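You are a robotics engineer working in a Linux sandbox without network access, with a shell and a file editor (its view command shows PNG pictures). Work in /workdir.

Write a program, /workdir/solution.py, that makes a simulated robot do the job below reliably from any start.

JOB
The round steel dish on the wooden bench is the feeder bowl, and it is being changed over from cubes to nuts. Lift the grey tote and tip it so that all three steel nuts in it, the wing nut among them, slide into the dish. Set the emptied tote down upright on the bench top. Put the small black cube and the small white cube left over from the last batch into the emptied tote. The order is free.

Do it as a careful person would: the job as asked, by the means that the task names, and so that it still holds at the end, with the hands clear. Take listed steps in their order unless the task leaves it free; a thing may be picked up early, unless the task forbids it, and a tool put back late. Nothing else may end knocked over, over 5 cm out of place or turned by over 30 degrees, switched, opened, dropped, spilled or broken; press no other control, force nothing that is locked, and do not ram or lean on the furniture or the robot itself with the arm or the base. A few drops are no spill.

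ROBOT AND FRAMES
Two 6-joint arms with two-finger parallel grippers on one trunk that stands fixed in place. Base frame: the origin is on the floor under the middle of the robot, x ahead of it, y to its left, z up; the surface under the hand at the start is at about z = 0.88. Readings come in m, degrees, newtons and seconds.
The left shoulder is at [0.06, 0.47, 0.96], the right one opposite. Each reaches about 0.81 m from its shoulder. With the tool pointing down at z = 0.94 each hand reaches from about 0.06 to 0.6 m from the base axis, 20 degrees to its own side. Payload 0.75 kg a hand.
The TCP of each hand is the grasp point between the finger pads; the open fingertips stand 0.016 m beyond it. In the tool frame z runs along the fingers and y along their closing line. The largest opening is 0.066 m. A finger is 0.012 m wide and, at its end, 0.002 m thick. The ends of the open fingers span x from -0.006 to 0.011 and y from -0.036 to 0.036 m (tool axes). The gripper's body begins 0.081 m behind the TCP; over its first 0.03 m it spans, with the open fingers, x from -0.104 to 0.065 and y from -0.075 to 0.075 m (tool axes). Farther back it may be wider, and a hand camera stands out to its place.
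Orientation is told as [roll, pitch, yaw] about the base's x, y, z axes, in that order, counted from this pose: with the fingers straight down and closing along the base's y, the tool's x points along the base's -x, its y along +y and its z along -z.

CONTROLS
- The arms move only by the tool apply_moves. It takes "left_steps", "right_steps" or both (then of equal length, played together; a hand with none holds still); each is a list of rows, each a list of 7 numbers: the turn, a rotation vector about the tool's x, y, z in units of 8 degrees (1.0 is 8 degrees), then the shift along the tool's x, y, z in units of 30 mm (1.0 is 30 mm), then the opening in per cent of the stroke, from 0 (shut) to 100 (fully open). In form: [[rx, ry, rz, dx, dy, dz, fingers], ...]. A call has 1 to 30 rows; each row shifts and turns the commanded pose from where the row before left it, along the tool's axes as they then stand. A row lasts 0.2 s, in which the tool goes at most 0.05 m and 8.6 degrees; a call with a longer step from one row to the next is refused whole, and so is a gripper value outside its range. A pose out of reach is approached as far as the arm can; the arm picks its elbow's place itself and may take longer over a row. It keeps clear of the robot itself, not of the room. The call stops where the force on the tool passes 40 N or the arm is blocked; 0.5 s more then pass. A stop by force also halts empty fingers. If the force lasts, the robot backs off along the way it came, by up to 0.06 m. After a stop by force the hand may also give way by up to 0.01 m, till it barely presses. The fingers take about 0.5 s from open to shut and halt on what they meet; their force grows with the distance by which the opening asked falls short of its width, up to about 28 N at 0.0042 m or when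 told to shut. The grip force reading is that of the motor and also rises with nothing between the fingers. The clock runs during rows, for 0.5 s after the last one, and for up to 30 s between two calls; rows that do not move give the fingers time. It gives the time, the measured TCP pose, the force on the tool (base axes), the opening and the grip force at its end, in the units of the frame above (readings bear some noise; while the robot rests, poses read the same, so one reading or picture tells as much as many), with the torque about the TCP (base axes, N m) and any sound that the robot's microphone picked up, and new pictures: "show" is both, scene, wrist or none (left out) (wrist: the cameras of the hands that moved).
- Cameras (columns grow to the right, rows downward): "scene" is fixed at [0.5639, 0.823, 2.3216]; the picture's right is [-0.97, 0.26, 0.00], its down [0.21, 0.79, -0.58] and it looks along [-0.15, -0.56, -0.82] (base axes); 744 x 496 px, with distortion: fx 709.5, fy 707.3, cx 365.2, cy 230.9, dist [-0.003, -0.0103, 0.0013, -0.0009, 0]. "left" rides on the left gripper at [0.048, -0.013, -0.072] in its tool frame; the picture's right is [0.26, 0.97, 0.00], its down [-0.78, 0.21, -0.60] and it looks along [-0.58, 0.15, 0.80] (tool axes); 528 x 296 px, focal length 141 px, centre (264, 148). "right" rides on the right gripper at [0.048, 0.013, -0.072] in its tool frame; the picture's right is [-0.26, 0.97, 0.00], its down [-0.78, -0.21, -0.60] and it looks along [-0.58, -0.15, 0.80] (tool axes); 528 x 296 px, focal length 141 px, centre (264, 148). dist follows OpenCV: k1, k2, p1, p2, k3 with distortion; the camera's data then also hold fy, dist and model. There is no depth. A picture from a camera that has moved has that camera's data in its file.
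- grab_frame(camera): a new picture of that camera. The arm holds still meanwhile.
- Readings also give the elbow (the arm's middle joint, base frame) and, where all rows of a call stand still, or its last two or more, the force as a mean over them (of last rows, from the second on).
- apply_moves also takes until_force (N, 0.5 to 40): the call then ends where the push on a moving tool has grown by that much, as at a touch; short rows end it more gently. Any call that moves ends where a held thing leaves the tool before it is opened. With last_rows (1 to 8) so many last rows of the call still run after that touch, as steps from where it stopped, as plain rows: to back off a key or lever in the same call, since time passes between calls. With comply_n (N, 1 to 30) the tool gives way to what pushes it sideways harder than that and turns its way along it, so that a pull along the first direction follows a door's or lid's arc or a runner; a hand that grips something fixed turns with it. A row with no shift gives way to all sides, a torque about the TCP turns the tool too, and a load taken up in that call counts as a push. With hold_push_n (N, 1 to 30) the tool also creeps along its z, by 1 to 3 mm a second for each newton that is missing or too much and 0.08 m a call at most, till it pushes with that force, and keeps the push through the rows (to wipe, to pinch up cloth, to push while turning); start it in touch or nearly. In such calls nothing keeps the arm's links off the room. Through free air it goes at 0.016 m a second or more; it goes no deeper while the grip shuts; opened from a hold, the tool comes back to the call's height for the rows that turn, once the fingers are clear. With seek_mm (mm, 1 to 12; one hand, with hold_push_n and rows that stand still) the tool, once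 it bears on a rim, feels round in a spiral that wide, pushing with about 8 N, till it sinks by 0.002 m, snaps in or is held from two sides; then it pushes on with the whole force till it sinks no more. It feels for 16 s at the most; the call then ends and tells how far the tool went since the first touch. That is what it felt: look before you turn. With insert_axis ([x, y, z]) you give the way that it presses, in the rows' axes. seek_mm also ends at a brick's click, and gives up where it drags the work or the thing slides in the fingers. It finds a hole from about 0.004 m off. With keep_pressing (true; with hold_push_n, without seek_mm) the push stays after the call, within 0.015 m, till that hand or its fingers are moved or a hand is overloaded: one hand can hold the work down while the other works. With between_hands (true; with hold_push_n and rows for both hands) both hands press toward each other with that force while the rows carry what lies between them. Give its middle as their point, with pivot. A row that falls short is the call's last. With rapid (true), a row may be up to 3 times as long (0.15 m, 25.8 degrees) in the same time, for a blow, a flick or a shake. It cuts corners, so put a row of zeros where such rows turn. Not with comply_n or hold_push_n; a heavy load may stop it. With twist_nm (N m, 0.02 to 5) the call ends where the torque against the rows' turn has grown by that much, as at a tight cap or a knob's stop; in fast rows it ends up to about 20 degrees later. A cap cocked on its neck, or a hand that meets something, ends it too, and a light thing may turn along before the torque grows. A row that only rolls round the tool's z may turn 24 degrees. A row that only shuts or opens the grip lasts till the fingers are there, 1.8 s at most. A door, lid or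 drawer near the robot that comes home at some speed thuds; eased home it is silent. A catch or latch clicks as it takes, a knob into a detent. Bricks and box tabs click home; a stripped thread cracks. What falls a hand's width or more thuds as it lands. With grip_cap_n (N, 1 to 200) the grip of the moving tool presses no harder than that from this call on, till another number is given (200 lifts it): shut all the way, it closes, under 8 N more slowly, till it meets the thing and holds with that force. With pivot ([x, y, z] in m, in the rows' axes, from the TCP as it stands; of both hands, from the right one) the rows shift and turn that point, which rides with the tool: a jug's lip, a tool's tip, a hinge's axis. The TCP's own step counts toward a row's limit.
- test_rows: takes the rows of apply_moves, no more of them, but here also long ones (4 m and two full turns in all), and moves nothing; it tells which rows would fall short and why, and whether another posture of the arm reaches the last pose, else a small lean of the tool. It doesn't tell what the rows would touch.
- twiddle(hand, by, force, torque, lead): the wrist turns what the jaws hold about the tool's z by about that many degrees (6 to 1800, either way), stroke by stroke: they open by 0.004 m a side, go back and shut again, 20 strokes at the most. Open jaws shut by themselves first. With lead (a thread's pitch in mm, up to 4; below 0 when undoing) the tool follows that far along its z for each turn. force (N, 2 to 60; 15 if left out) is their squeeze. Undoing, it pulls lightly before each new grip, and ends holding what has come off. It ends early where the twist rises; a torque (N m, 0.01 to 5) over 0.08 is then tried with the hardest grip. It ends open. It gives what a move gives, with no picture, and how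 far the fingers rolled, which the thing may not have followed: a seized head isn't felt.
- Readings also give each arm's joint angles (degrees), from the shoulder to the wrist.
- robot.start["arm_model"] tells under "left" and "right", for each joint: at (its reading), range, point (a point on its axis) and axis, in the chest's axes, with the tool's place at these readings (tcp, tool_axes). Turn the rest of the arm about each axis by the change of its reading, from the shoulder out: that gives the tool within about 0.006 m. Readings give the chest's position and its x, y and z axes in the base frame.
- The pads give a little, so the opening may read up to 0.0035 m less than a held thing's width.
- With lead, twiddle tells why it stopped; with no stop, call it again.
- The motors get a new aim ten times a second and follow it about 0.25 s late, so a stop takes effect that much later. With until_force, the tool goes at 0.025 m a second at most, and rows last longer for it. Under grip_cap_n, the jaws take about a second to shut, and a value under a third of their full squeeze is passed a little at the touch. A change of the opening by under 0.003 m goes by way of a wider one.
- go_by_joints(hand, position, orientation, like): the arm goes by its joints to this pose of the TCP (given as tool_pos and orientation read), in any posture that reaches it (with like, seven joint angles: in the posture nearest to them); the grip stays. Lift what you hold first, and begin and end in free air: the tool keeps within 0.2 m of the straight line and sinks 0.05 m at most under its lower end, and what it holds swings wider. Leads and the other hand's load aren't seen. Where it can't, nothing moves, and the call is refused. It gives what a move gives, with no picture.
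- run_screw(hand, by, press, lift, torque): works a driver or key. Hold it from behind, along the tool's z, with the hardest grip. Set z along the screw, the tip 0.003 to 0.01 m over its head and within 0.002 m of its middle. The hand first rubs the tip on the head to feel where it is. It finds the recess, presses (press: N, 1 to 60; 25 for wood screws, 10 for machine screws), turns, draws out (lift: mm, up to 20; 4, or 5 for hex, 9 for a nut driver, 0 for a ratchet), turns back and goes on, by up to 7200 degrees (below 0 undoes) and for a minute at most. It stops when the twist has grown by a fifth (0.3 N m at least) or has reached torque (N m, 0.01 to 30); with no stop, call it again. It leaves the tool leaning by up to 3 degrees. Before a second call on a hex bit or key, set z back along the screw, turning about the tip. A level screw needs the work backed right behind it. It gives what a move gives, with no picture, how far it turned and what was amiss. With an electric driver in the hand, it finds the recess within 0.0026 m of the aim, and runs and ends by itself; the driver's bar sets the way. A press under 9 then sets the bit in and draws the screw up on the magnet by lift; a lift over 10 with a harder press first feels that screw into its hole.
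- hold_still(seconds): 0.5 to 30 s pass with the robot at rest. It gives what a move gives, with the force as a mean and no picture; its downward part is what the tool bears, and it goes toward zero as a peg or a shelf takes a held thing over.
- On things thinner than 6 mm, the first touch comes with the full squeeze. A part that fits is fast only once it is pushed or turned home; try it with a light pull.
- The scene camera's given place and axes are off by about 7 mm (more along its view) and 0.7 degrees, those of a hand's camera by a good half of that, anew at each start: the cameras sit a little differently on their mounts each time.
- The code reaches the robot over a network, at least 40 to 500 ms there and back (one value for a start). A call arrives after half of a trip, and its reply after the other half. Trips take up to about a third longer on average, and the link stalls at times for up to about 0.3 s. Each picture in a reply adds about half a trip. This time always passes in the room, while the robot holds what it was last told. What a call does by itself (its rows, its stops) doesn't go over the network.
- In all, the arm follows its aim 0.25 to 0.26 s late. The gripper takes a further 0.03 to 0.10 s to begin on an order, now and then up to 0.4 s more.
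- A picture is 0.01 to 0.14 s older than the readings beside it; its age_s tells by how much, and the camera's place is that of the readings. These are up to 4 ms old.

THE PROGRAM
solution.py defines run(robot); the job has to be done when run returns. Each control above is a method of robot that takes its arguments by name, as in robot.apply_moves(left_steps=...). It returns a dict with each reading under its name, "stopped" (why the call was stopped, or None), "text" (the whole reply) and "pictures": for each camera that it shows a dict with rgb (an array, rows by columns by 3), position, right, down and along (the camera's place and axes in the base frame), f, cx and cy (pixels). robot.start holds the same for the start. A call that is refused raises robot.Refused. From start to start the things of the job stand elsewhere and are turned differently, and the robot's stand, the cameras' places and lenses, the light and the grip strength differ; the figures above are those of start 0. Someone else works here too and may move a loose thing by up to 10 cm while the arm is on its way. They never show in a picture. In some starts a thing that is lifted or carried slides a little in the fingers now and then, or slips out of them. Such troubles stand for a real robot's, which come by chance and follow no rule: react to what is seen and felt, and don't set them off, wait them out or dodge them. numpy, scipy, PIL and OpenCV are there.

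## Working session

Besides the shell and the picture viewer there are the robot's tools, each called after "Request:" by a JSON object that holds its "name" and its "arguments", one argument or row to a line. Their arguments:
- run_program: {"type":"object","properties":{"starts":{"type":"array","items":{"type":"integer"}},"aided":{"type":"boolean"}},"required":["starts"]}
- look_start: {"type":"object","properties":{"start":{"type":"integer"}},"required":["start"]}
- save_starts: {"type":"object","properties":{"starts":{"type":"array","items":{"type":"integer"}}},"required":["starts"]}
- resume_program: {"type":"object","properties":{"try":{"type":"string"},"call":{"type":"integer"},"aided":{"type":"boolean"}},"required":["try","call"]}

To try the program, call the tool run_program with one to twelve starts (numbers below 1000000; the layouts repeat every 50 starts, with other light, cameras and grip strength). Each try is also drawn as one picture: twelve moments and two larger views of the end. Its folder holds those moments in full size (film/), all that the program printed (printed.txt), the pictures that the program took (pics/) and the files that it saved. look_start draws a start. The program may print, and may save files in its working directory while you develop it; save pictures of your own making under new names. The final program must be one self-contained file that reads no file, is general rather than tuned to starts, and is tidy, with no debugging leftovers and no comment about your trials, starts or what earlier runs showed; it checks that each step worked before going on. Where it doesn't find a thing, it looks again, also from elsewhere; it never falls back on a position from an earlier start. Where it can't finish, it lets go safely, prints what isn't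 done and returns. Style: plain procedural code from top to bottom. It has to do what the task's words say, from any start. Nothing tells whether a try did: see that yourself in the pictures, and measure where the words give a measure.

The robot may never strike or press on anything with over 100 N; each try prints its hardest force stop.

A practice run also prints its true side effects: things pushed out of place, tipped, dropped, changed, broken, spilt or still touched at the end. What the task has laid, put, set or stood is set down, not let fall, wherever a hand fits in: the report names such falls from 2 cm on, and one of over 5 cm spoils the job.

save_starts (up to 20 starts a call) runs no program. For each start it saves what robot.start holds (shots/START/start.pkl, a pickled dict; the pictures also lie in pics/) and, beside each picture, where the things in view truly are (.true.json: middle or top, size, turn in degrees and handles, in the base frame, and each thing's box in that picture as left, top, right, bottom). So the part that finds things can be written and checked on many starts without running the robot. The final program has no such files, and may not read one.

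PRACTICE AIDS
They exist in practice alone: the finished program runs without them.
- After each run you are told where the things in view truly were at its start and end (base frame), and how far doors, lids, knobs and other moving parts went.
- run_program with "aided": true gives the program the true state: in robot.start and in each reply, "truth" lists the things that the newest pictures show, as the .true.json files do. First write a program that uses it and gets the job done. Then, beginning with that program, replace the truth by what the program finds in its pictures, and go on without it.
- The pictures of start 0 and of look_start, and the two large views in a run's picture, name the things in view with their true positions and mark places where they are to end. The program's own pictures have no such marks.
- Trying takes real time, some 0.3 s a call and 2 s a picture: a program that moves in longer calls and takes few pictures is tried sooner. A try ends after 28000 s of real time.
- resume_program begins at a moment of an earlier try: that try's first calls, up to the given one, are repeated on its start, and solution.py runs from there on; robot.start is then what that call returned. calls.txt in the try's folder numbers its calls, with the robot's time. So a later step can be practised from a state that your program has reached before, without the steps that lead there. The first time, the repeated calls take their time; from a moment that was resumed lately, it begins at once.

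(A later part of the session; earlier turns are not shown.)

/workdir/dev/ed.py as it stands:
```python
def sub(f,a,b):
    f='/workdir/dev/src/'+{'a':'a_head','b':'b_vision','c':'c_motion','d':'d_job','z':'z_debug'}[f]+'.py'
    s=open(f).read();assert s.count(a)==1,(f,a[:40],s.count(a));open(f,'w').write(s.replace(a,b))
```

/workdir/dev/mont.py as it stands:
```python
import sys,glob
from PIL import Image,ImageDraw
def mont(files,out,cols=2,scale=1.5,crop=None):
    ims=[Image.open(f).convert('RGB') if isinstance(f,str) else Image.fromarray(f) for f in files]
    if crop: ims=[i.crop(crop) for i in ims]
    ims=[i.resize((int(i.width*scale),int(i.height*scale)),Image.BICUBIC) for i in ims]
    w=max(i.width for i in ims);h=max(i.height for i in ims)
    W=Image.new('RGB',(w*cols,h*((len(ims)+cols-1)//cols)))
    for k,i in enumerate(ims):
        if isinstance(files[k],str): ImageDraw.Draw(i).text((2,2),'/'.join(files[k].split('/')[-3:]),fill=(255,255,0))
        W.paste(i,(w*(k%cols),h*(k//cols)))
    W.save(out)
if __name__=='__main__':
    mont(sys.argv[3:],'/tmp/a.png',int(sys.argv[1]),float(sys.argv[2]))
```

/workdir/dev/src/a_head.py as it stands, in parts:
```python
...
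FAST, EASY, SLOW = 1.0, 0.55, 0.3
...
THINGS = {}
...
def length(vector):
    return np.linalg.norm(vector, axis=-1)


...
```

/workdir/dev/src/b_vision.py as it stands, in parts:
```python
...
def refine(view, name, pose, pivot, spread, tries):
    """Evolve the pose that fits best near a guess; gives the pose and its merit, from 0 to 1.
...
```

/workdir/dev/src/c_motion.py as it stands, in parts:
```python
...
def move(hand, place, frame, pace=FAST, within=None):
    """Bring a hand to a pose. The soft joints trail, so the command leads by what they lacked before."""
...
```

```bash
cd /workdir/dev; cat src/c_motion.py
```

```text
# ---------------------------------------------------------------- arms

def shoulder(hand):
    return np.array([0.06, 0.47 * SIDE[hand], 0.96])


def joints_for(hand, place, frame):
    """The six joint angles of a pose; out of reach, those of the arm stretched toward it."""
    wrist = place - HAND * frame[:, 2] - shoulder(hand)
    upper, crook = length(UPPER_ARM), np.arctan2(UPPER_ARM[0], UPPER_ARM[2])
    bend = np.arccos(np.clip((wrist @ wrist - upper ** 2 - FOREARM ** 2) / (2 * upper * FOREARM), -1, 0.956))
    lean = np.arctan2(length(wrist[:2]), wrist[2]) - np.arctan2(FOREARM * np.sin(bend), upper + FOREARM * np.cos(bend))
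    forearm = turn(heading(wrist) * Z) @ turn(np.degrees(lean + bend) * Y)
    return np.r_[heading(wrist), np.degrees([lean - crook, bend + crook]),
                 Rotation.from_matrix(forearm.T @ frame).as_euler("ZYZ", degrees=True)]


def pose_for(hand, joints):
    upper = turn(joints[0] * Z) @ turn(joints[1] * Y)
    forearm = upper @ turn(joints[2] * Y)
    frame = forearm @ Rotation.from_euler("ZYZ", joints[3:], degrees=True).as_matrix()
    return shoulder(hand) + upper @ UPPER_ARM + FOREARM * forearm[:, 2] + HAND * frame[:, 2], frame


def slack(hand, place, frame):
    """How many degrees the joint nearest to its limit has to spare in a pose."""
    joints = joints_for(hand, place, frame)
    return min((joints - JOINTS_LOW).min(), (JOINTS_HIGH - joints).min())


def within_reach(hand, place, frame):
    """A pose, drawn a little toward the shoulder where the hand would not reach it otherwise."""
    places = [place + share * (shoulder(hand) - place) * [1, 1, 0] for share in np.linspace(0, 0.2, 21)]
    return max(places, key=lambda point: min(slack(hand, point, frame), 3)), frame


def tool_pose(hand):
    reply = STATE["reply"]
    frame = Rotation.from_euler("xyz", reply[hand + "_orientation"], degrees=True).as_matrix() @ DOWN
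    return np.array(reply[hand + "_tool_pos"]), frame


def grip_width(hand):
    return STATE["reply"][hand + "_grip_width"]


def holds(hand):
    """Whether the fingers squeeze their load, and at the width that it should have."""
    low, high = GOOD_WIDTH[STATE[hand]["load"]]
    return low < grip_width(hand) < high and STATE["reply"][hand + "_grasp_force"] > 8


def play(hand, poses):
    """Send one row for each pose and check the load; tells whether all rows were played."""
    arm, rows = STATE[hand], []
    for (last_place, last_frame), (place, frame) in zip([arm["command"]] + poses, poses):
        rows.append(np.r_[turn_vector(last_frame.T @ frame) / 8, last_frame.T @ (place - last_place) / 0.03,
                          arm["opening"]].tolist())
    STATE["reply"] = reply = STATE["robot"].apply_moves(**{hand + "_steps": rows})
    cut_short = bool(reply["stopped"]) or "out of reach" in reply["text"]
    arm["command"] = tool_pose(hand) if cut_short else poses[-1]
    if arm["firm"] and not holds(hand):
        arm["firm"] = False
        raise Setback(f"the {arm['load']} slipped")
    return not cut_short


def glide(hand, place, frame, pace):
    """Lead the command to a pose, with all joints turning evenly and without dipping on the way."""
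    arm = STATE[hand]
    start = joints_for(hand, *arm["command"])
    end = np.clip(joints_for(hand, place, frame), JOINTS_LOW - 2, JOINTS_HIGH + 2)
    probes = [pose_for(hand, joints) for joints in np.linspace(start, end, 9)]
    rows = 8 * max(max(length(b[0] - a[0]) / 0.045, length(turn_vector(a[1].T @ b[1])) / 7.8)
                   for a, b in zip(probes, probes[1:]))
    rows = int(max(rows, abs(end - start).max() / 9) / pace) + 1
    path = []
    for share in np.arange(1, rows + 1) / rows:
        point, facing = pose_for(hand, start + share * (end - start))
        point[2] = max(point[2], (1 - share) * probes[0][0][2] + share * probes[-1][0][2])
        path.append((point, facing))
    batch = 6 if arm["firm"] else 30
    return all(play(hand, path[i:i + batch]) for i in range(0, rows, batch))


def move(hand, place, frame, pace=FAST, within=None):
    """Bring a hand to a pose. The soft joints trail, so the command leads by what they lacked before."""
    arm, place = STATE[hand], np.array(place, float)
    if slack(hand, place, frame) < 0:
        raise Setback(f"the {hand} hand can't reach {np.round(place, 2)}")
    if length(place - tool_pose(hand)[0]) > 0.06:
        arm["lead"], arm["twist"] = (0.014 if arm["load"] == "tote" else 0.004) * Z, np.zeros(3)
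    halt = None
    for _ in range(5):
        arrived = glide(hand, place + arm["lead"], turn(arm["twist"]) @ frame, pace)
        here, facing = tool_pose(hand)
        if not arrived:
            if halt is not None and length(here - halt) < 0.01:
                break
            halt, pace = here, min(pace, EASY)
            continue
        lag = arm["command"][0] - here
        if lag[2] < -0.018 or length(lag[:2]) > 0.03:
            glide(hand, here + arm["lead"], facing, EASY)
            break
        arm["lead"] = np.clip(lag, [-0.015, -0.015, -0.012], [0.015, 0.015, 0.045])
        arm["twist"] = np.clip(turn_vector(arm["command"][1] @ facing.T), -4, 4)
        if within is None or length(place - here) < within:
            return
    if length(place - here) > 0.02:
        raise Setback(f"the {hand} arm is blocked")


def lower(hand, place, frame):
    """Let a load down toward a place in small steps, until the hand stays behind because the load bears."""
    arm = STATE[hand]
    point, facing = np.r_[(place + arm["lead"])[:2], arm["command"][0][2]], turn(arm["twist"]) @ frame
    arm["firm"] = False
    while tool_pose(hand)[0][2] - point[2] < 0.016:
        point = point - 0.007 * Z
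        if point[2] < place[2] - 0.06:
            raise Setback(f"the {arm['load']} found no footing")
        glide(hand, point, facing, SLOW)
    glide(hand, point + 0.014 * Z, facing, SLOW)


def set_fingers(hand, opening):
    arm = STATE[hand]
    arm["opening"] = opening
    if opening:
        arm["load"], arm["firm"] = None, False
    for _ in range(3):
        if play(hand, [arm["command"]] * 3):
            break


def rise(hand):
    """Take a hand straight up until it is above the things on the bench."""
    place, frame = tool_pose(hand)
    if place[2] < TRAVEL_HEIGHT - 0.02:
        place[2] = TRAVEL_HEIGHT + 0.015
        for _ in range(3):
            if glide(hand, place, frame, FAST):
                break


def travel(hand, place, frame, pace=FAST):
    """Go to a pose by a way that leads over the things on the bench."""
    rise(hand)
    if place[2] < TRAVEL_HEIGHT - 0.01:
        move(hand, *within_reach(hand, np.r_[place[:2], TRAVEL_HEIGHT], frame), pace)
    move(hand, place, frame, pace)


def park(hand):
    place = np.array([0.11, 0.21 * SIDE[hand], 1.1])
    if length(tool_pose(hand)[0] - place) > 0.04:
        travel(hand, place, pointing(-78 * SIDE[hand], 0))


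# ---------------------------------------------------------------- looking

LOOKOUTS = ((0.25, 0.29, 1.14, 10, 6), (0.32, 0.28, 1.14, 10, 12), (0.39, 0.27, 1.14, 12, 18),
            (0.44, 0.24, 1.12, 22, 23), (0.48, 0.2, 1.09, 35, 25))


def take_view(camera):
    picture = STATE["robot"].grab_frame(camera=camera)["pictures"][camera]
    if camera in SIDE:
        return make_view(picture, STATE["wood"][camera], (*tool_pose(camera), grip_width(camera)))
    return make_view(dict(picture, position=picture["position"] + STATE["scene shift"]), STATE["wood"][camera])


def note(view, names):
    """Put on the map those of the named things that a view shows; gives the names of the rest."""
    missing = []
    for name in names:
        pose = spot(view, name)
        if not pose:
            missing.append(name)
            continue
        # From afar a hand's camera is less exact than the scene camera, so it only confirms a place nearby.
        confirmed = view["on hand"] and name in THINGS and length((pose[0] - THINGS[name][0])[:2]) < 0.035
        THINGS[name] = THINGS[name][0] if confirmed else np.r_[pose[0][:2], BENCH], turn(heading(pose[1][:, 0]) * Z)
    return missing


def calibrate(tote):
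    """Bring the map up to date, and shift it and the scene camera so that the tote is where a hand has found it."""
    if "tote" not in note(take_view("scene"), ("tote", "dish")):
        shift = (tote - THINGS["tote"][0]) * [1, 1, 0]
        STATE["scene shift"] += shift
        THINGS.update({name: (place + shift, frame) for name, (place, frame) in THINGS.items()})
    THINGS["tote"] = np.r_[tote[:2], BENCH], THINGS["tote"][1]


def align(view):
    """Correct the pose of a hand's camera so that it sees the tote where the map has it."""
    seen = spot(view, "tote")
    if not seen or length(turn_vector(THINGS["tote"][1] @ seen[1].T)) > 10:
        return view
    error = THINGS["tote"][1] @ seen[1].T
    return dict(view, position=THINGS["tote"][0] + error @ (view["position"] - seen[0]), axes=error @ view["axes"])


def locate(names, from_close=()):
    """Map the things and give the scene view. The hands look for named ones that are hidden or wanted from close by."""
    for hand in SIDE:
        park(hand)
    scene = take_view("scene")
    unseen = note(scene, SHAPE)
    missing = [name for name in names if name in unseen or name in from_close]
    for hand in ("left", "right") if missing == ["white cube"] else ("right", "left"):
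        for x, y, z, yaw, lean in LOOKOUTS:
            if missing:
                travel(hand, [x, y * SIDE[hand], z], pointing(-yaw * SIDE[hand], lean))
                view = take_view(hand)
                missing = note(view if "tote" in missing else align(view), missing)
        park(hand)
    if missing:
        raise Setback("can't find the " + " or the ".join(missing))
    return dict(scene, map=dict(THINGS))


def close_in(hand, name, stages, looks):
    """Lead a hand through poses that are given relative to a thing, looking from the first few; gives its place."""
    place, frame = THINGS[name]
    layout = frame
    travel(hand, place + frame @ stages[0][0], frame @ stages[0][1])
    for stage, (offset, facing) in enumerate(stages[1:], 1):
        if stage <= looks:
            seen = spot(take_view(hand), name, (place, frame), 0.06 if stage == 1 else 0.035)
            if not seen:
                raise Setback(f"the {name} is not where it was")
            # The wrist is not quite turned as it reads, so directions are taken from the map and the level bench.
            here, frame = tool_pose(hand)[0], seen[1]
            layout = THINGS[name][1] if name == "tote" else righting(frame) @ frame
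            change = frame.T @ (seen[0] - here) + layout.T @ (here - place)
            if name == "tote" and stage > 1:
                change[1] = 0  # The tote's ends are out of sight from this close.
            place = place + layout @ change
        move(hand, place + layout @ offset, frame @ facing, EASY, within=0.004 if stage == len(stages) - 1 else 0.008)
    return place


# ---------------------------------------------------------------- room to move

def hand_points(opening):
    """Points that fill the gripper, in its own axes."""
    half = opening / 100 * 0.033
    boxes = [([-0.112, -0.023, -0.14], [-0.04, 0.023, -0.085]), ([0.03, -0.026, -0.11], [0.066, 0.026, -0.068]),
             ([-0.04, -0.055, -0.14], [0.035, 0.055, -0.08]), ([-0.035, -0.035, -0.22], [0.035, 0.035, -0.14])]
    for side in (-1, 1):
        boxes += [([-0.008, side * half, -0.02], [0.012, side * (half + 0.008), 0.016]),
                  ([-0.02, side * half, -0.045], [0.016, side * (half + 0.024), -0.02]),
                  ([-0.035, side * half, -0.11], [0.02, side * (half + 0.043), -0.045])]
    return np.vstack([box_points(low, high) for low, high in boxes])


def clearance(points):
    """The least distance of some points from the walls of the tote and the dish, and from the work area's bounds."""
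    beyond = (abs((points - THINGS["tote"][0]) @ THINGS["tote"][1])[:, :2] - TOTE_HALF).max(axis=1)
    radial = length((points - THINGS["dish"][0])[:, :2]) - DISH_RADIUS
    gaps = [(WORK_AREA[1][0] - points[:, 0]).min(), (points[:, 1] - WORK_AREA[0][1] + 0.1).min()]
    for outside, height in ((beyond, TOTE_HEIGHT), (radial, DISH_HEIGHT)):
        sideways = np.maximum(np.maximum(outside, -TOTE_FLANGE - outside), 0)
        gaps.append(np.hypot(sideways, np.maximum(points[:, 2] - BENCH - height, 0)).min())
    return min(gaps)


def ease(hand, points, place, frame, stand_off):
    """How much room a hand has at a pose and on the way in: up to 1.4, and 0 or less where there is none."""
    before = place - stand_off * frame[:, 2]
    spare = min(slack(hand, point, frame) for point in (place, before, np.maximum(before, [-9, -9, TRAVEL_HEIGHT])))
    if spare < 5:
        return -1
    room = min(clearance(place + points @ frame.T), clearance((place + before) / 2 + points @ frame.T))
    scores = ramp(spare, 0, 30), ramp(room, 0, 0.035)
    return min(scores) * (1 + 0.4 * max(scores))
```

```bash
cd /workdir/dev; cat src/d_job.py
```

```text
# ---------------------------------------------------------------- the tote

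TOTE_LEAN = 24
DROOP = turn(-8 * Y)


def stretch(hand, place, frame):
    """How nearly an arm is stretched in a pose: 0 at ease, 1 near the end of its reach."""
    return max(0, (length(place - HAND * frame[:, 2] - shoulder(hand)) - 0.525) / 0.06)


def overreach(place):
    """How far a place lies beyond the distance at which the right shoulder can lift the tote with ease."""
    return max(0, length((place - shoulder("right"))[:2]) - LIFTING_REACH)


def free_place():
    """Where to stand the tote: near where it stood, clear of the other things and in easy reach of both hands."""
    home, frame = STATE["first scene"]["map"]["tote"]
    best = None
    for shift in box_points([min(NEAREST_STAND - home[0], -0.03), -0.12, 0], [0.02, 0.08, 0], 0.0101):
        cost = (length(shift) / 0.08) ** 2 + (overreach(home + shift + frame @ TOTE_GRIP) / 0.008) ** 2
        for hand, side in SIDE.items():
            cost += 3 * stretch(hand, home + shift - 0.01 * side * Y, frame @ pointing(-90 * side, 35)) ** 2
        for name, (place, _) in THINGS.items():
            if name == "dish" or (name in CUBES and name not in STATE["stowed"]):
                gap = (abs((place - home - shift) @ frame)[:2] - TOTE_HALF).max()
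                cost += 3 * np.exp(-(gap - (DISH_RADIUS if name == "dish" else 0.025)) / 0.015)
        if best is None or cost < best[0]:
            best = cost, home + shift
    return best[1], frame


def hand_for_tote(place, frame):
    """The right hand's pose that brings the held tote to a pose."""
    offset, hand_frame = STATE["hold"]
    return place + frame @ TOTE_GRIP + offset, frame @ hand_frame


def held_tote():
    """The pose of the held tote, going by the right hand's readings."""
    offset, hand_frame = STATE["hold"]
    place, facing = tool_pose("right")
    frame = facing @ hand_frame.T
    return place - offset - frame @ TOTE_GRIP, frame


def see_held_tote(view):
    """Measure how the tote lies in the hand, as this camera has it; tells whether it was made out."""
    guess = held_tote()
    pivot = guess[0] + guess[1] @ TOTE_GRIP
    matches = [refine(view, "tote", guess, pivot, size * np.array([0.02, 0.02, 0.02, 0, 7, 7, 7]), tries)
               for size, tries in ((0.4, 600), (1, 6000))]
    (place, frame), merit = max(matches, key=lambda match: match[1])
    if merit < 0.33:
        return False
    here, facing = tool_pose("right")
    STATE["hold"] = here - place - frame @ TOTE_GRIP, frame.T @ facing
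    return True


def grip_tote(hand, aside):
    """Shut a hand on the tote's near long wall, so far to its own side of the middle; gives the tote's place."""
    grip, hold = TOTE_GRIP + aside * SIDE[hand] * Y, pointing(-90 * SIDE[hand], TOTE_LEAN)
    stages = [(grip + [0, back * SIDE[hand], up], hold) for back, up in ((0.1, 0.13), (0.04, 0.09), (0, 0))]
    place = close_in(hand, "tote", stages, 2)
    set_fingers(hand, 0)
    if not 0.002 < grip_width(hand) < 0.017:
        raise Setback("the fingers missed the tote's wall")
    return place


def slide_tote():
    """Slide the tote to a free place with the nearer hand."""
    hand = "left" if THINGS["tote"][0][1] > 0 else "right"
    place = grip_tote(hand, 0.07)
    stand, frame = free_place()
    here, facing = tool_pose(hand)
    swing = frame @ THINGS["tote"][1].T
    move(hand, place + stand - THINGS["tote"][0] + swing @ (here - place) + 0.003 * Z, swing @ facing, SLOW)
    set_fingers(hand, 100)
    rise(hand)


def take_tote():
    """Grip the tote with the right hand, draw it near enough to be lifted, and lift it."""
    place, frame = THINGS["tote"]
    if stretch("right", place + frame @ TOTE_GRIP, frame @ pointing(90, TOTE_LEAN)) > 1.1:
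        slide_tote()
        locate(["tote"])
    calibrate(grip_tote("right", 0))
    place, frame = THINGS["tote"]
    here, facing = tool_pose("right")
    STATE["right"]["load"], STATE["trail"], STATE["stood"], STATE["landings"] = "tote", [], False, 0
    STATE["first hold"] = STATE["hold"] = here - place - frame @ TOTE_GRIP, DROOP @ frame.T @ facing
    if overreach(here) > 0.005:
        here = here + free_place()[0] - place
        move("right", here + 0.005 * Z, facing, SLOW)
    level = frame @ STATE["hold"][1]
    move("right", here + 0.04 * Z, level, SLOW, within=0.02)
    if not holds("right"):
        raise Setback("the tote slipped")
    STATE["right"]["firm"] = True
    move("right", here + [-0.015, -0.025, 0.11], level, SLOW, within=0.025)


def carry(place, frame, pace=EASY):
    """Move the hand that holds the tote, and remember the way back."""
    STATE["trail"].append(tool_pose("right"))
    move("right", place, frame, pace)


def pouring_pose(dish, direction, tilt, height):
    """The right hand's pose that holds the tote's lip at a height over the dish's rim, short of its middle."""
    frame = tipped(direction, tilt, 21)
    lip = dish + (DISH_HEIGHT + height) * Z - 0.022 * turn(direction * Z) @ X
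    return hand_for_tote(lip - frame @ TOTE_LIP, frame)


def see_pour(dish, doubt):
    """Look with the left hand: tells whether the held tote was made out, and gives the dish's pose near a guess."""
    view = take_view("left")
    made_out = see_held_tote(view)
    cv2.fillConvexPoly(view["open"], silhouette(view, "tote", *held_tote()), 0)
    seen, merit = refine(view, "dish", dish, view["position"], doubt * np.array([0.025, 0.025, 0.004, 0, 3.5, 3.5, 3.5]), 6000)
    return made_out, seen if merit > 0.4 and length(seen[0] - dish[0]) < 0.13 * doubt else None


def watch_dish():
    """Hold the left hand's camera low, facing the held tote and the dish; gives the dish's pose as it sees it."""
    for bearing in (-82, -97, -72):
        frame = pointing(bearing, 73)
        places = [THINGS["dish"][0] + 0.17 * Z - back * turn(bearing * Z) @ X for back in (0.36, 0.4, 0.45, 0.5)]
        nearest = max(places, key=lambda place: min(slack("left", place, frame), 22))
        travel("left", *within_reach("left", nearest, frame))
        made_out, seen = see_pour(THINGS["dish"], 1)
        if made_out and seen:
            return seen
    raise Setback("can't see the tote over the dish")


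def tip_tote(steepest):
    """Swing the tote round, gather the nuts in one corner and let them slide over it into the dish."""
    for place, attitude, pace in (((0.35, -0.12, 1.14), (-40, 0, 0), EASY), ((0.41, -0.15, 1.17), (-90, 22, 10), EASY),
                                  ((0.44, -0.16, 1.22), (-98, 58, 22), SLOW), ((0.45, -0.16, 1.23), (-98, 70, 42), SLOW)):
        carry(place, tipped(*attitude) @ STATE["hold"][1], pace)
    dish = THINGS["dish"][0]
    direction = heading(dish - shoulder("right")) - 134
    move("right", *pouring_pose(dish + [-0.03, 0.02, 0], direction, 80, 0.11), EASY, within=0.02)
    STATE["trail"].append(tool_pose("right"))
    seen = watch_dish()
    dish = seen[0] + DISH_HEIGHT * (seen[1][:, 2] - Z)

    stages = [(82, 0.075), (93, 0.038), (101, 0.016)] + [(tilt, 0.007) for tilt in np.linspace(107, steepest, 6)]
    stage = 0
    for _ in range(3 * len(stages)):
        tilt, height = stages[stage]
        move("right", *pouring_pose(dish, direction, tilt, height), SLOW if tilt < 100 else SLOW / 2, within=0.007)
        if stage == len(stages) - 1:
            STATE["robot"].hold_still(seconds=1)
            STATE["pours"] += 1
            move("right", *pouring_pose(dish, direction, 115, 0.06), EASY)
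            return
        if not see_pour(seen, 0.25)[1]:
            raise Setback("the dish is no longer under the tote")
        miss = length(pouring_pose(dish, direction, tilt, height)[0] - tool_pose("right")[0])
        if miss < 0.015:
            stage += 1
        elif miss > 0.04:
            stage = 0
    raise Setback("the tote won't stay over the dish")


def set_tote_down():
    """Bring the tote back the way it came, stand it on a free place and let go."""
    park("left")
    firm = STATE["right"]["firm"]
    while len(STATE["trail"]) > 1:
        place, frame = STATE["trail"].pop()
        move("right", *within_reach("right", place + (0 if firm else 0.03) * Z, frame), EASY)
        if len(STATE["trail"]) == 3:
            note(take_view("scene"), ("dish", *CUBES))
    stand, frame = free_place()
    STATE["hold"] = STATE["first hold"]
    place, facing = hand_for_tote(stand, frame)
    STATE["landings"] += 1
    if STATE["landings"] > 3:
        here, facing = tool_pose("right")
        place[:2] = here[:2]
    elif firm:
        move("right", *within_reach("right", place + 0.09 * Z, facing), EASY)
        if see_held_tote(take_view("scene")):
            level, facing = hand_for_tote(stand, frame)
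            place[:2] = level[:2]
        move("right", place + 0.03 * Z, facing, SLOW, within=0.008)
    else:
        # A tote that has slid hangs askew from its flange, so its far side lands first.
        facing = frame @ DROOP.T @ frame.T @ facing
        for offset in ([0.04, -0.01, 0.16], [0.04, 0, 0.125], [0, 0, 0.09], [0, 0, 0.05]):
            if tool_pose("right")[0][2] > place[2] + offset[2]:
                move("right", *within_reach("right", place + frame @ offset, facing), SLOW)
    lower("right", place, facing)
    THINGS["tote"], STATE["stood"] = (stand, frame), True
    set_fingers("right", 100)
    move("right", *within_reach("right", place + frame @ [0, -0.06, 0.11], facing))


def outlook(hand):
    """The pose, relative to the tote, from which a hand sees the tote's floor."""
    place, frame = THINGS["tote"]
    poses = [(np.array([0, SIDE[hand] * back, 0.18]), pointing(-82 * SIDE[hand], lean))
             for back, lean in ((0.06, 14), (0.08, 20), (0.11, 28))]
    return max(poses, key=lambda pose: min(slack(hand, place + frame @ pose[0], frame @ pose[1]), 12))


def look_into_tote(hand):
    """A hand camera's view of the tote's floor, and the tote's pose in it."""
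    place, frame = THINGS["tote"]
    offset, facing = outlook(hand)
    travel(hand, place + frame @ offset, frame @ facing)
    view = take_view(hand)
    seen = spot(view, "tote", THINGS["tote"])
    if not seen:
        raise Setback("the tote is not standing where it should")
    return view, seen


def nuts_in_dish():
    """Look into the dish; tells roughly how many nuts it holds. Nuts that lie in a heap count for less."""
    dish = THINGS["dish"][0]
    facing = pointing(heading(dish - shoulder("right")), 20)
    travel("right", dish + 0.01 * Z - 0.13 * facing[:, 2], facing)
    view = take_view("right")
    seen = spot(view, "dish", THINGS["dish"])
    if not seen:
        raise Setback("the dish is not where it was")
    return clutter(view, *seen) / NUT_CLUTTER


def nuts_in_tote():
    """Look for nuts on the tote's floor; the more speaks for their being out, the clearer a glint has to be."""
    view, seen = look_into_tote("right")
    return glint(view, *seen) > 0.1 * (STATE["pours"] + ramp(STATE["in dish"], 1.5, 2.8))


def empty_tote(attempt):
    scene = locate(["tote", "dish"] if attempt else list(SHAPE))
    STATE.setdefault("first scene", scene)
    full = not STATE["pours"] or nuts_in_tote()
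    if full or not STATE["stood"]:
        take_tote()
        if full:
            tip_tote(138 if STATE["pours"] else 133)
        set_tote_down()
    if attempt < ATTEMPTS - 2:
        STATE["in dish"] = nuts_in_dish()
    if nuts_in_tote():
        raise Setback("there are still nuts in the tote")
    STATE["spilt"] = novelty(STATE["first scene"], locate([])) > 0.11


# ---------------------------------------------------------------- the cubes

CUBE_OPENING, RELEASE_OPENING = 80, 58


def cube_grip(frame):
    """The TCP's place on a cube, such that the fingers cross its middle and their tips stay off the bench."""
    return 0.0185 * Z - frame @ [0.0025, 0, 0.006]


def plan_pick(name):
    """The hand, and its frame relative to a cube, with the most room to see and take it; and whether that is ample."""
    place, frame = THINGS[name]
    points = hand_points(CUBE_OPENING)
    options = []
    for hand, side, askew, lean in itertools.product(SIDE, (0, 90, 180, 270), (-20, -10, 0, 10, 20), range(0, 41, 10)):
        facing = frame @ pointing(side + askew, lean)
        room = ease(hand, points, place + cube_grip(facing), facing, 0.13)
        if room > 0:
            room *= ramp(clearance(np.linspace(place + 0.025 * Z, place + facing @ [0.048, 0, -0.22], 30)), -0.002, 0.015)
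        options.append((room - 0.003 * abs(lean - 24) - 0.001 * askew ** 2, hand, side + askew, lean))
    score, hand, yaw, lean = max(options)
    if score < -0.5:
        raise Setback(f"the {name} is out of reach")
    return hand, pointing(yaw, lean), score > 0.2


def plan_put(hand):
    """The hand's pose, relative to the tote, that has the most room to put a cube on its floor, or None."""
    tote, frame = THINGS["tote"]
    points = hand_points(RELEASE_OPENING)
    options = []
    for y, lean in itertools.product(np.linspace(-0.06, 0.06, 13), (20, 25, 30, 35)):
        facing = pointing(-90 * SIDE[hand], lean)
        place = [0, y, TOTE_FLOOR] + cube_grip(facing)
        if all(np.hypot(other[0], other[1] - y) > 0.05 for other in STATE["stowed"].values()):
            options.append((ease(hand, points, tote + frame @ place, frame @ facing, 0.15), (place, facing)))
    score, pose = max(options, key=lambda option: option[0])
    return pose if score > 0 else None


def cube_in_tote(hand, name):
    """Look whether a cube lies in the tote, where it was to be put or elsewhere, and note where."""
    view, (tote, frame) = look_into_tote(hand)
    seen = spot(view, name, (tote + frame @ STATE["aimed"][name], frame)) or spot(view, name)
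    if seen and (abs((seen[0] - tote) @ frame)[:2] < TOTE_LIP[:2]).all():
        STATE["stowed"][name] = (seen[0] - tote) @ frame
    return name in STATE["stowed"]


def stow_cube(attempt, name):
    if name in STATE["aimed"]:
        for hand in SIDE:
            locate(["tote"])
            if cube_in_tote(hand, name):
                return
    locate(["tote", "dish", name], from_close=[name] if attempt % 2 else [])
    hand, frame, ample = plan_pick(name)
    if not plan_put(hand) or (not ample and length(free_place()[0] - THINGS["tote"][0]) > 0.02):
        slide_tote()
        raise Setback("the tote had to be moved first")

    STATE[hand]["opening"] = CUBE_OPENING
    close_in(hand, name, [(cube_grip(frame) - back * frame[:, 2], frame) for back in (0.13, 0.045, 0)], 2)
    set_fingers(hand, 0)
    STATE[hand]["load"] = name
    if not holds(hand):
        raise Setback(f"the fingers missed the {name}")
    STATE["carried"][name] = here, facing = tool_pose(hand)
    STATE[hand]["firm"] = True
    move(hand, here + 0.05 * Z, facing, SLOW)

    place, frame = plan_put(hand)
    STATE["aimed"][name] = place * [1, 1, 0]
    close_in(hand, "tote", [outlook(hand), (place - 0.15 * frame[:, 2], frame), (place + 0.014 * Z, frame)], 1)
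    here, facing = tool_pose(hand)
    lower(hand, here - 0.014 * Z, facing)
    set_fingers(hand, RELEASE_OPENING)
    move(hand, here - 0.14 * facing[:, 2] + 0.02 * Z, facing, EASY)
    STATE[hand]["opening"] = 100
    if not cube_in_tote(hand, name):
        raise Setback(f"the {name} is not to be seen in the tote")


# ---------------------------------------------------------------- the job

def let_go():
    """Set down whatever the hands hold, open them and take them clear of the bench."""
    for hand in SIDE:
        load = STATE[hand]["load"]
        if load:
            set_fingers(hand, 0)
        if load == "tote" and grip_width(hand) > GOOD_WIDTH[load][0]:
            set_tote_down()
        elif load in STATE["carried"] and holds(hand):
            place, facing = STATE["carried"][load]
            travel(hand, place + 0.01 * Z, facing, EASY)
            lower(hand, place, facing)
        if STATE[hand]["opening"] == 0:
            set_fingers(hand, RELEASE_OPENING)
        rise(hand)
        STATE[hand]["opening"] = 100
        park(hand)


def persist(step, *names):
    """Try a step until it has worked, making things safe after each setback; tells whether it did."""
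    for attempt in range(ATTEMPTS):
        try:
            let_go()
            if step:
                step(attempt, *names)
            return True
        except (Setback, STATE["robot"].Refused) as setback:
            print(f"Setback: {setback}.")
    return False


def begin(robot):
    THINGS.clear()
    STATE.clear()
    STATE.update({"robot": robot, "reply": robot.start, "scene shift": np.zeros(3),
                  "pours": 0, "stood": True, "in dish": 0, "spilt": False, "carried": {}, "aimed": {}, "stowed": {}})
    STATE["wood"] = {camera: wood_colour(picture["rgb"]) for camera, picture in robot.start["pictures"].items()}
    for hand in SIDE:
        STATE[hand] = {"command": tool_pose(hand), "opening": 100, "lead": np.zeros(3), "twist": np.zeros(3),
                       "load": None, "firm": False}


def run(robot):
    begin(robot)
    emptied = persist(empty_tote)
    done = {"tote emptied and set down": emptied,
            "nuts seen in the dish and none beside it": STATE["in dish"] > 1.5 and not STATE["spilt"]}
    for name in CUBES:
        done[name + " put into the tote"] = emptied and persist(stow_cube, name)
    done["hands clear"] = persist(None)
    for part, worked in done.items():
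        print("Done:" if worked else "NOT DONE:", part)
```

```bash
cd /workdir/dev; cat src/z_debug.py; cat build.sh; cat sm.py; cat ed.py
```

```text
import pickle as _pk, time as _time, traceback as _tb, sys as _sys
np.set_printoptions(precision=3,suppress=True,linewidth=250)
_OUT=[];_LOG=[]
def _say(*a): _OUT.append(' '.join(str(x) for x in a))
def _who():
    return '/'.join(f.name for f in _tb.extract_stack() if f.name in('locate','take_tote','tip_tote','set_tote_down','stow_cube','close_in','let_go','park','see_pour','watch_dish','nuts_in_dish','pick_cube','put_cube','look_into_tote','lower'))
def _wrap(name,after):
    f=globals()[name]
    def g(*a,**k):
        try: r=f(*a,**k)
        except Setback as e:
            _say('!!SETBACK in',name,e);raise
        after(r,*a,**k);return r
    globals()[name]=g
def _amove(r,h,p,R,*a,**k):
    q=STATE['reply'];_say(f"{q['t']:.1f}",_who(),h[0],np.array(q[h+'_tool_pos']),'err',np.int32((tool_pose(h)[0]-p)*1000),'lead',np.int32(STATE[h]['lead']*1000),'F',int(length(q[h+'_ft_force'])),'w',q[h+'_grip_width'],'q',np.int32(np.delete(q[h+'_joint angles'],2)))
class _Proxy:
    def __init__(s,r): s.r=r;s.start=r.start;s.Refused=r.Refused
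    def __getattr__(s,n):
        def f(**k):
            r=getattr(s.r,n)(**k)
            for l in r['text'].split('\n'):
                if any(w in l for w in('stopped','out of reach','leant','heard','left the')): _say('!!',r.get('t'),_who(),l[:150])
            for h in SIDE:
                if STATE[h]['load'] and r.get(h+'_grasp_force',99)<16: _say('!!',r.get('t'),_who(),'weak grip',h,r[h+'_grasp_force'],r[h+'_grip_width'],r[h+'_tool_pos'])
            d={x:y for x,y in r.items() if x not in('text','arm_model')}
            if n=='grab_frame': d={**{x:y for x,y in STATE['reply'].items() if x!='text'},**d}
            _LOG.append((_who(),d));return r
        return f
_wrap('move',_amove)
_wrap('search',lambda r,v,n,*a:_say('    search',n,'wrist' if v['on hand'] else 'scene',np.round([m[1] for m in r],2),r[0][0][0],np.int32(turn_vector(r[0][0][1]))))
_M=[0]
_wrap('refine',lambda r,*a:_M.append(r[1]))
_wrap('see_held_tote',lambda r,v:_say('    held',r,np.array(_M[-2:]),np.int32(STATE['hold'][0]*1000),np.int32(turn_vector(pointing(90,24)@STATE['hold'][1].T))))
_wrap('plan_pick',lambda r,*a:_say('    pick',r[0],r[1][:,2],r[2]))
_wrap('plan_put',lambda r,*a:_say('    put',r and (r[0],r[1][:,2])))
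_wrap('lower',lambda r,h,p,R:_say('    lowered',h,np.int32((tool_pose(h)[0]-p)*1000)))
_wrap('glint',lambda r,*a:_say('    glint',r))
_wrap('novelty',lambda r,*a:_say('    novelty',r))
_wrap('clutter',lambda r,*a:_say('    clutter',r))
_wrap('cube_in_tote',lambda r,h,n:_say('    in tote',n,STATE['stowed'].get(n)))
_wrap('see_pour',lambda r,g,s:_say('    dish',round(_M[-1],2),r[1] and np.int32(1000*(r[1][0]-g[0]))))
_wrap('calibrate',lambda r,*a:_say('    shift',STATE['scene shift']))
_wrap('free_place',lambda r,*a:_say('    free',r[0]-THINGS['tote'][0]))
import os as _os
_START=int(_os.getcwd().split('start')[-1].split('_')[0])
_SLIPS={305:('tote',24,20),308:('white cube',2,60),344:('black cube',6,60)}
_play=play;_N={}
def play(hand,poses):
    arm=STATE[hand];k=_SLIPS.get(_START)
    if arm['firm']:
        _N[arm['load']]=_N.get(arm['load'],0)+1
        if k and k[:2]==(arm['load'],_N[arm['load']]):
            r=STATE['robot'].apply_moves(**{hand+'_steps':[[0]*6+[k[2]]]*3+[[0]*7]*(arm['load']=='tote')})
            _say('!! injected',r['t'],_who())
    return _play(hand,poses)
def _shove(to):
    global free_place
    f=free_place;free_place=lambda:to;slide_tote();free_place=f;_say('!! shoved')
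_take=take_tote
def take_tote():
    if _START==304 and not _N.get('s'): _N['s']=1;_shove((THINGS['tote'][0]+[.09,.03,0],turn(6*Z)));locate(['tote'])
    _take()
_stow=stow_cube
def stow_cube(a,n):
    if _START==336 and not _N.get('s'):
        _N['s']=1;p=THINGS['tote'][0].copy();p[1]=THINGS[n][0][1]+.165;p[0]+=.03;_shove((p,np.eye(3)))
    _stow(a,n)
_run=run
def run(robot):
    import os;_say('cwd',os.getcwd())
    _LOG.append(('start',robot.start))
    try: _run(_Proxy(robot))
    except Exception: _say('!!CRASH',_tb.format_exc());raise
    finally:
        _pk.dump(_LOG,open('log.pkl','wb'));open('out.txt','w').write('\n'.join(_OUT)+'\n')
#!/bin/sh
cd /workdir/dev/src; if [ "$1" = final ]; then cat a_head.py b_vision.py c_motion.py d_job.py; else cat a_head.py b_vision.py c_motion.py d_job.py z_debug.py; fi > /workdir/solution.py
from vt import *
for p in sorted(glob.glob(f'../runs/{sys.argv[1]}*')):
    d=p.split('/')[-1];L=log(d);O=open(p+'/out.txt').read().split('\n')
    g=lambda k:[round(float(l.split()[1]),3) for l in O if l.startswith('    '+k)]
    print('==',d,'glint',g('glint'),'clutter',g('clutter'),'nov',g('novelty'),'dish',min(g('dish')+[1]))
    last=None
    for l in O:
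        if l.startswith('!!'):
            k=l.split()[2:5]
            if k!=last: print('  ',l[:150])
            last=k
    if 'truth' not in L[0][1]: continue
    dish=truths(L[0][1]['truth'])['dish'];lips=[];nuts=None
    for w,r in L:
        if 'truth' not in r or not r.get('pictures'): continue
        T=truths(r['truth']);dish=T.get('dish',dish)
        if 'tip_tote' in w and 'tote' in T and T['tote']['tilt']>103:
            pl,R=true_tote(T['tote'],pose(r,'right')[1]@(DROOP@TOTE_HOLD).T)
            e=pl+R@TOTE_LIP-[*dish['centre'][:2],BENCH+DISH_HEIGHT];lips.append(f"{T['tote']['tilt']:.0f}:{np.int32(e*1000)}")
        if 'nuts_in_dish' in w: nuts=[(int(1000*np.hypot(*np.subtract(t['centre'],dish['centre'])[:2])),t['centre'][2]) for t in r['truth'] if 'nut' in t['name']]
    print('   lip',' '.join(lips[::2]),'nuts',nuts)
def sub(f,a,b):
    f='/workdir/dev/src/'+{'a':'a_head','b':'b_vision','c':'c_motion','d':'d_job','z':'z_debug'}[f]+'.py'
    s=open(f).read();assert s.count(a)==1,(f,a[:40],s.count(a));open(f,'w').write(s.replace(a,b))
```

```bash
cd /workdir/dev; cat > /tmp/e.py <<'E'
from ed import sub
sub('d','''    move(hand, place + stand - THINGS["tote"][0] + swing @ (here - place) + 0.003 * Z, swing @ facing, SLOW)
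''','''    there = place + stand - THINGS["tote"][0] + swing @ (here - place)
    move(hand, there + 0.003 * Z, swing @ facing, SLOW, within=0.01)
''')
sub('d','''    seen, merit = refine(view, "dish", dish, view["position"], doubt * np.array([0.025, 0.025, 0.004, 0, 3.5, 3.5, 3.5]), 6000)
    return made_out, seen if merit > 0.4 and length(seen[0] - dish[0]) < 0.13 * doubt else None
''','''    spread = doubt * np.array([0.025, 0.025, 0.004, 0, 3.5, 3.5, 3.5])
    seen, merit = refine(view, "dish", dish, view["position"], spread, 6000)
    return made_out, seen if merit > 0.31 + 0.1 * doubt and length(seen[0] - dish[0]) < 0.13 * doubt else None
''')
E
PYTHONPATH=. python3 /tmp/e.py; ./build.sh; df -h /workdir | tail -1; ls ../runs | wc -l; du -sh ../runs
```

```text
/dev/vda        252G  4.8G   77G   6% /
85
3.2G	../runs
```

```bash
cd /workdir/dev; cat vt.py; ls; cat t27.py
```

```text
import pickle,json,glob,time,sys,os
D=os.path.dirname(os.path.abspath(__file__))
exec(''.join(open(D+'/src/'+f+'.py').read() for f in('a_head','b_vision','c_motion','d_job')))
_mk=make_view
def make_view(p,*a):
    v=_mk(p,*a);v['rgb']=p['rgb'];return v
from mont import mont
np.set_printoptions(precision=3,suppress=True,linewidth=220)
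def draw(view,items,scale=2,base=None):
    im=cv2.resize(view['rgb'] if base is None else base,None,fx=scale,fy=scale,interpolation=cv2.INTER_CUBIC)
    for name,m in items:
        s=SHAPE[name];eye=m['frame'].T@(view['position']-m['place'])
        a=((eye-s[:,:3])*s[:,6:9]).sum(1)>0;b=((eye-s[:,:3])*s[:,9:12]).sum(1)>0
        uv=(project(view,m['place']+s[:,:3]@m['frame'].T)+.5)*scale-.5
        for p,i,j,w in zip(uv,a,b,s[:,12]):
            if (i!=j or (i and w>0)) and abs(p).max()<1e4: cv2.circle(im,tuple(int(round(x*8)) for x in p),10,(255,0,0) if i!=j else (0,255,0),-1,cv2.LINE_AA,3)
    return im
def shot(s):
    r=pickle.load(open(f'{D}/../shots/{s}/start.pkl','rb'))
    T=[t for c in('scene','left','right') for t in json.load(open(f'{D}/../shots/{s}/pics/000_{c}.true.json'))['things']]
    return r,truths(T)
def truths(T):
    o={}
    for t in T:
        n={'grey tote':'tote','steel parts dish':'dish'}.get(t['name'])
        if t['name']=='cube' and t['centre'][1]<.55: n='white cube' if t['centre'][1]>0 else 'black cube'
        if n: o[n]=t
    return o
def pose(r,h): return np.array(r[h+'_tool_pos']),Rotation.from_euler('xyz',r[h+'_orientation'],degrees=True).as_matrix()@DOWN
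def mv(r,c,r0): return make_view(r['pictures'][c],wood_colour(r0['pictures'][c]['rgb']),None if c=='scene' else (*pose(r,c),r[c+'_grip_width']))
def log(d): return pickle.load(open(f'{D}/../runs/{d}/log.pkl','rb'))
from scipy.optimize import least_squares
def true_tote(t,R0):
    def f(v):
        R=turn(v)@R0;a=-R[:,1];n=np.hypot(a[0],a[1])
        return np.r_[((np.degrees(np.arctan2(a[1],a[0]))-t['yaw']+180)%360-180)*n,np.degrees(np.arccos(np.clip(R[2,2],-1,1)))-t['tilt'],(np.abs(R[2])@[.2,.3,.12]-np.diff(t['foot_top_z'])[0])*700,v*.03]
    R=turn(least_squares(f,np.full(3,.1)).x)@R0
    return np.array(t['centre'])-.06*R[:,2],R
TOTE_HOLD=pointing(90,24)
build.sh
camerr.py
col.py
e1.py
e2.py
e3.py
e4.py
ed.py
fric.py
kin.py
lg.py
lib0.py
lib1.py
mont.py
plan.py
plan2.py
plan3.py
plan4.py
pv.py
sm.py
src
t1.py
t10.py
t11.py
t12.py
t13.py
t14.py
t15.py
t16.py
t17.py
t18.py
t19.py
t2.py
t20.py
t21.py
t22.py
t23.py
t24.py
t25.py
t26.py
t27.py
t28.py
t29.py
t3.py
t30.py
t31.py
t32.py
t33.py
t34.py
t35.py
t36.py
t37.py
t38.py
t4.py
t5.py
t6.py
t7.py
t8.py
t9.py
tq.py
vt.py
from t26 import *
for p in sorted(sum((glob.glob(f'../runs/{a}*') for a in sys.argv[1:]),[])):
    L=log(p.split('/')[-1]);dish=None;out=[];left=None
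    if 'truth' not in L[0][1]: continue
    for w,r in L:
        T=truths(r['truth']);dish=T.get('dish',dish)
        if 'tip_tote' in w and 'tote' in T and T['tote']['tilt']>97:
            pl,R=true_tote(T['tote'],pose(r,'right')[1]@(DROOP@TOTE_HOLD).T);d=np.array([*dish['centre'][:2],BENCH+DISH_HEIGHT])
            out.append([T['tote']['tilt'],*(1000*(pl+R@TOTE_LIP-d)),1000*gap(pl,R,d)])
    A=np.array(out)
    if len(A):
        B=A[(A[:,0]>107)&(A[:,0]<120)][:-2]
        print(p[8:],'mingap',A[:,4].min().round(),'at',A[A[:,4].argmin(),0],'x',B[:,1].min().round(),B[:,1].max().round(),'y',B[:,2].min().round(),B[:,2].max().round(),'z',B[:,3].min().round(),B[:,3].max().round())
```

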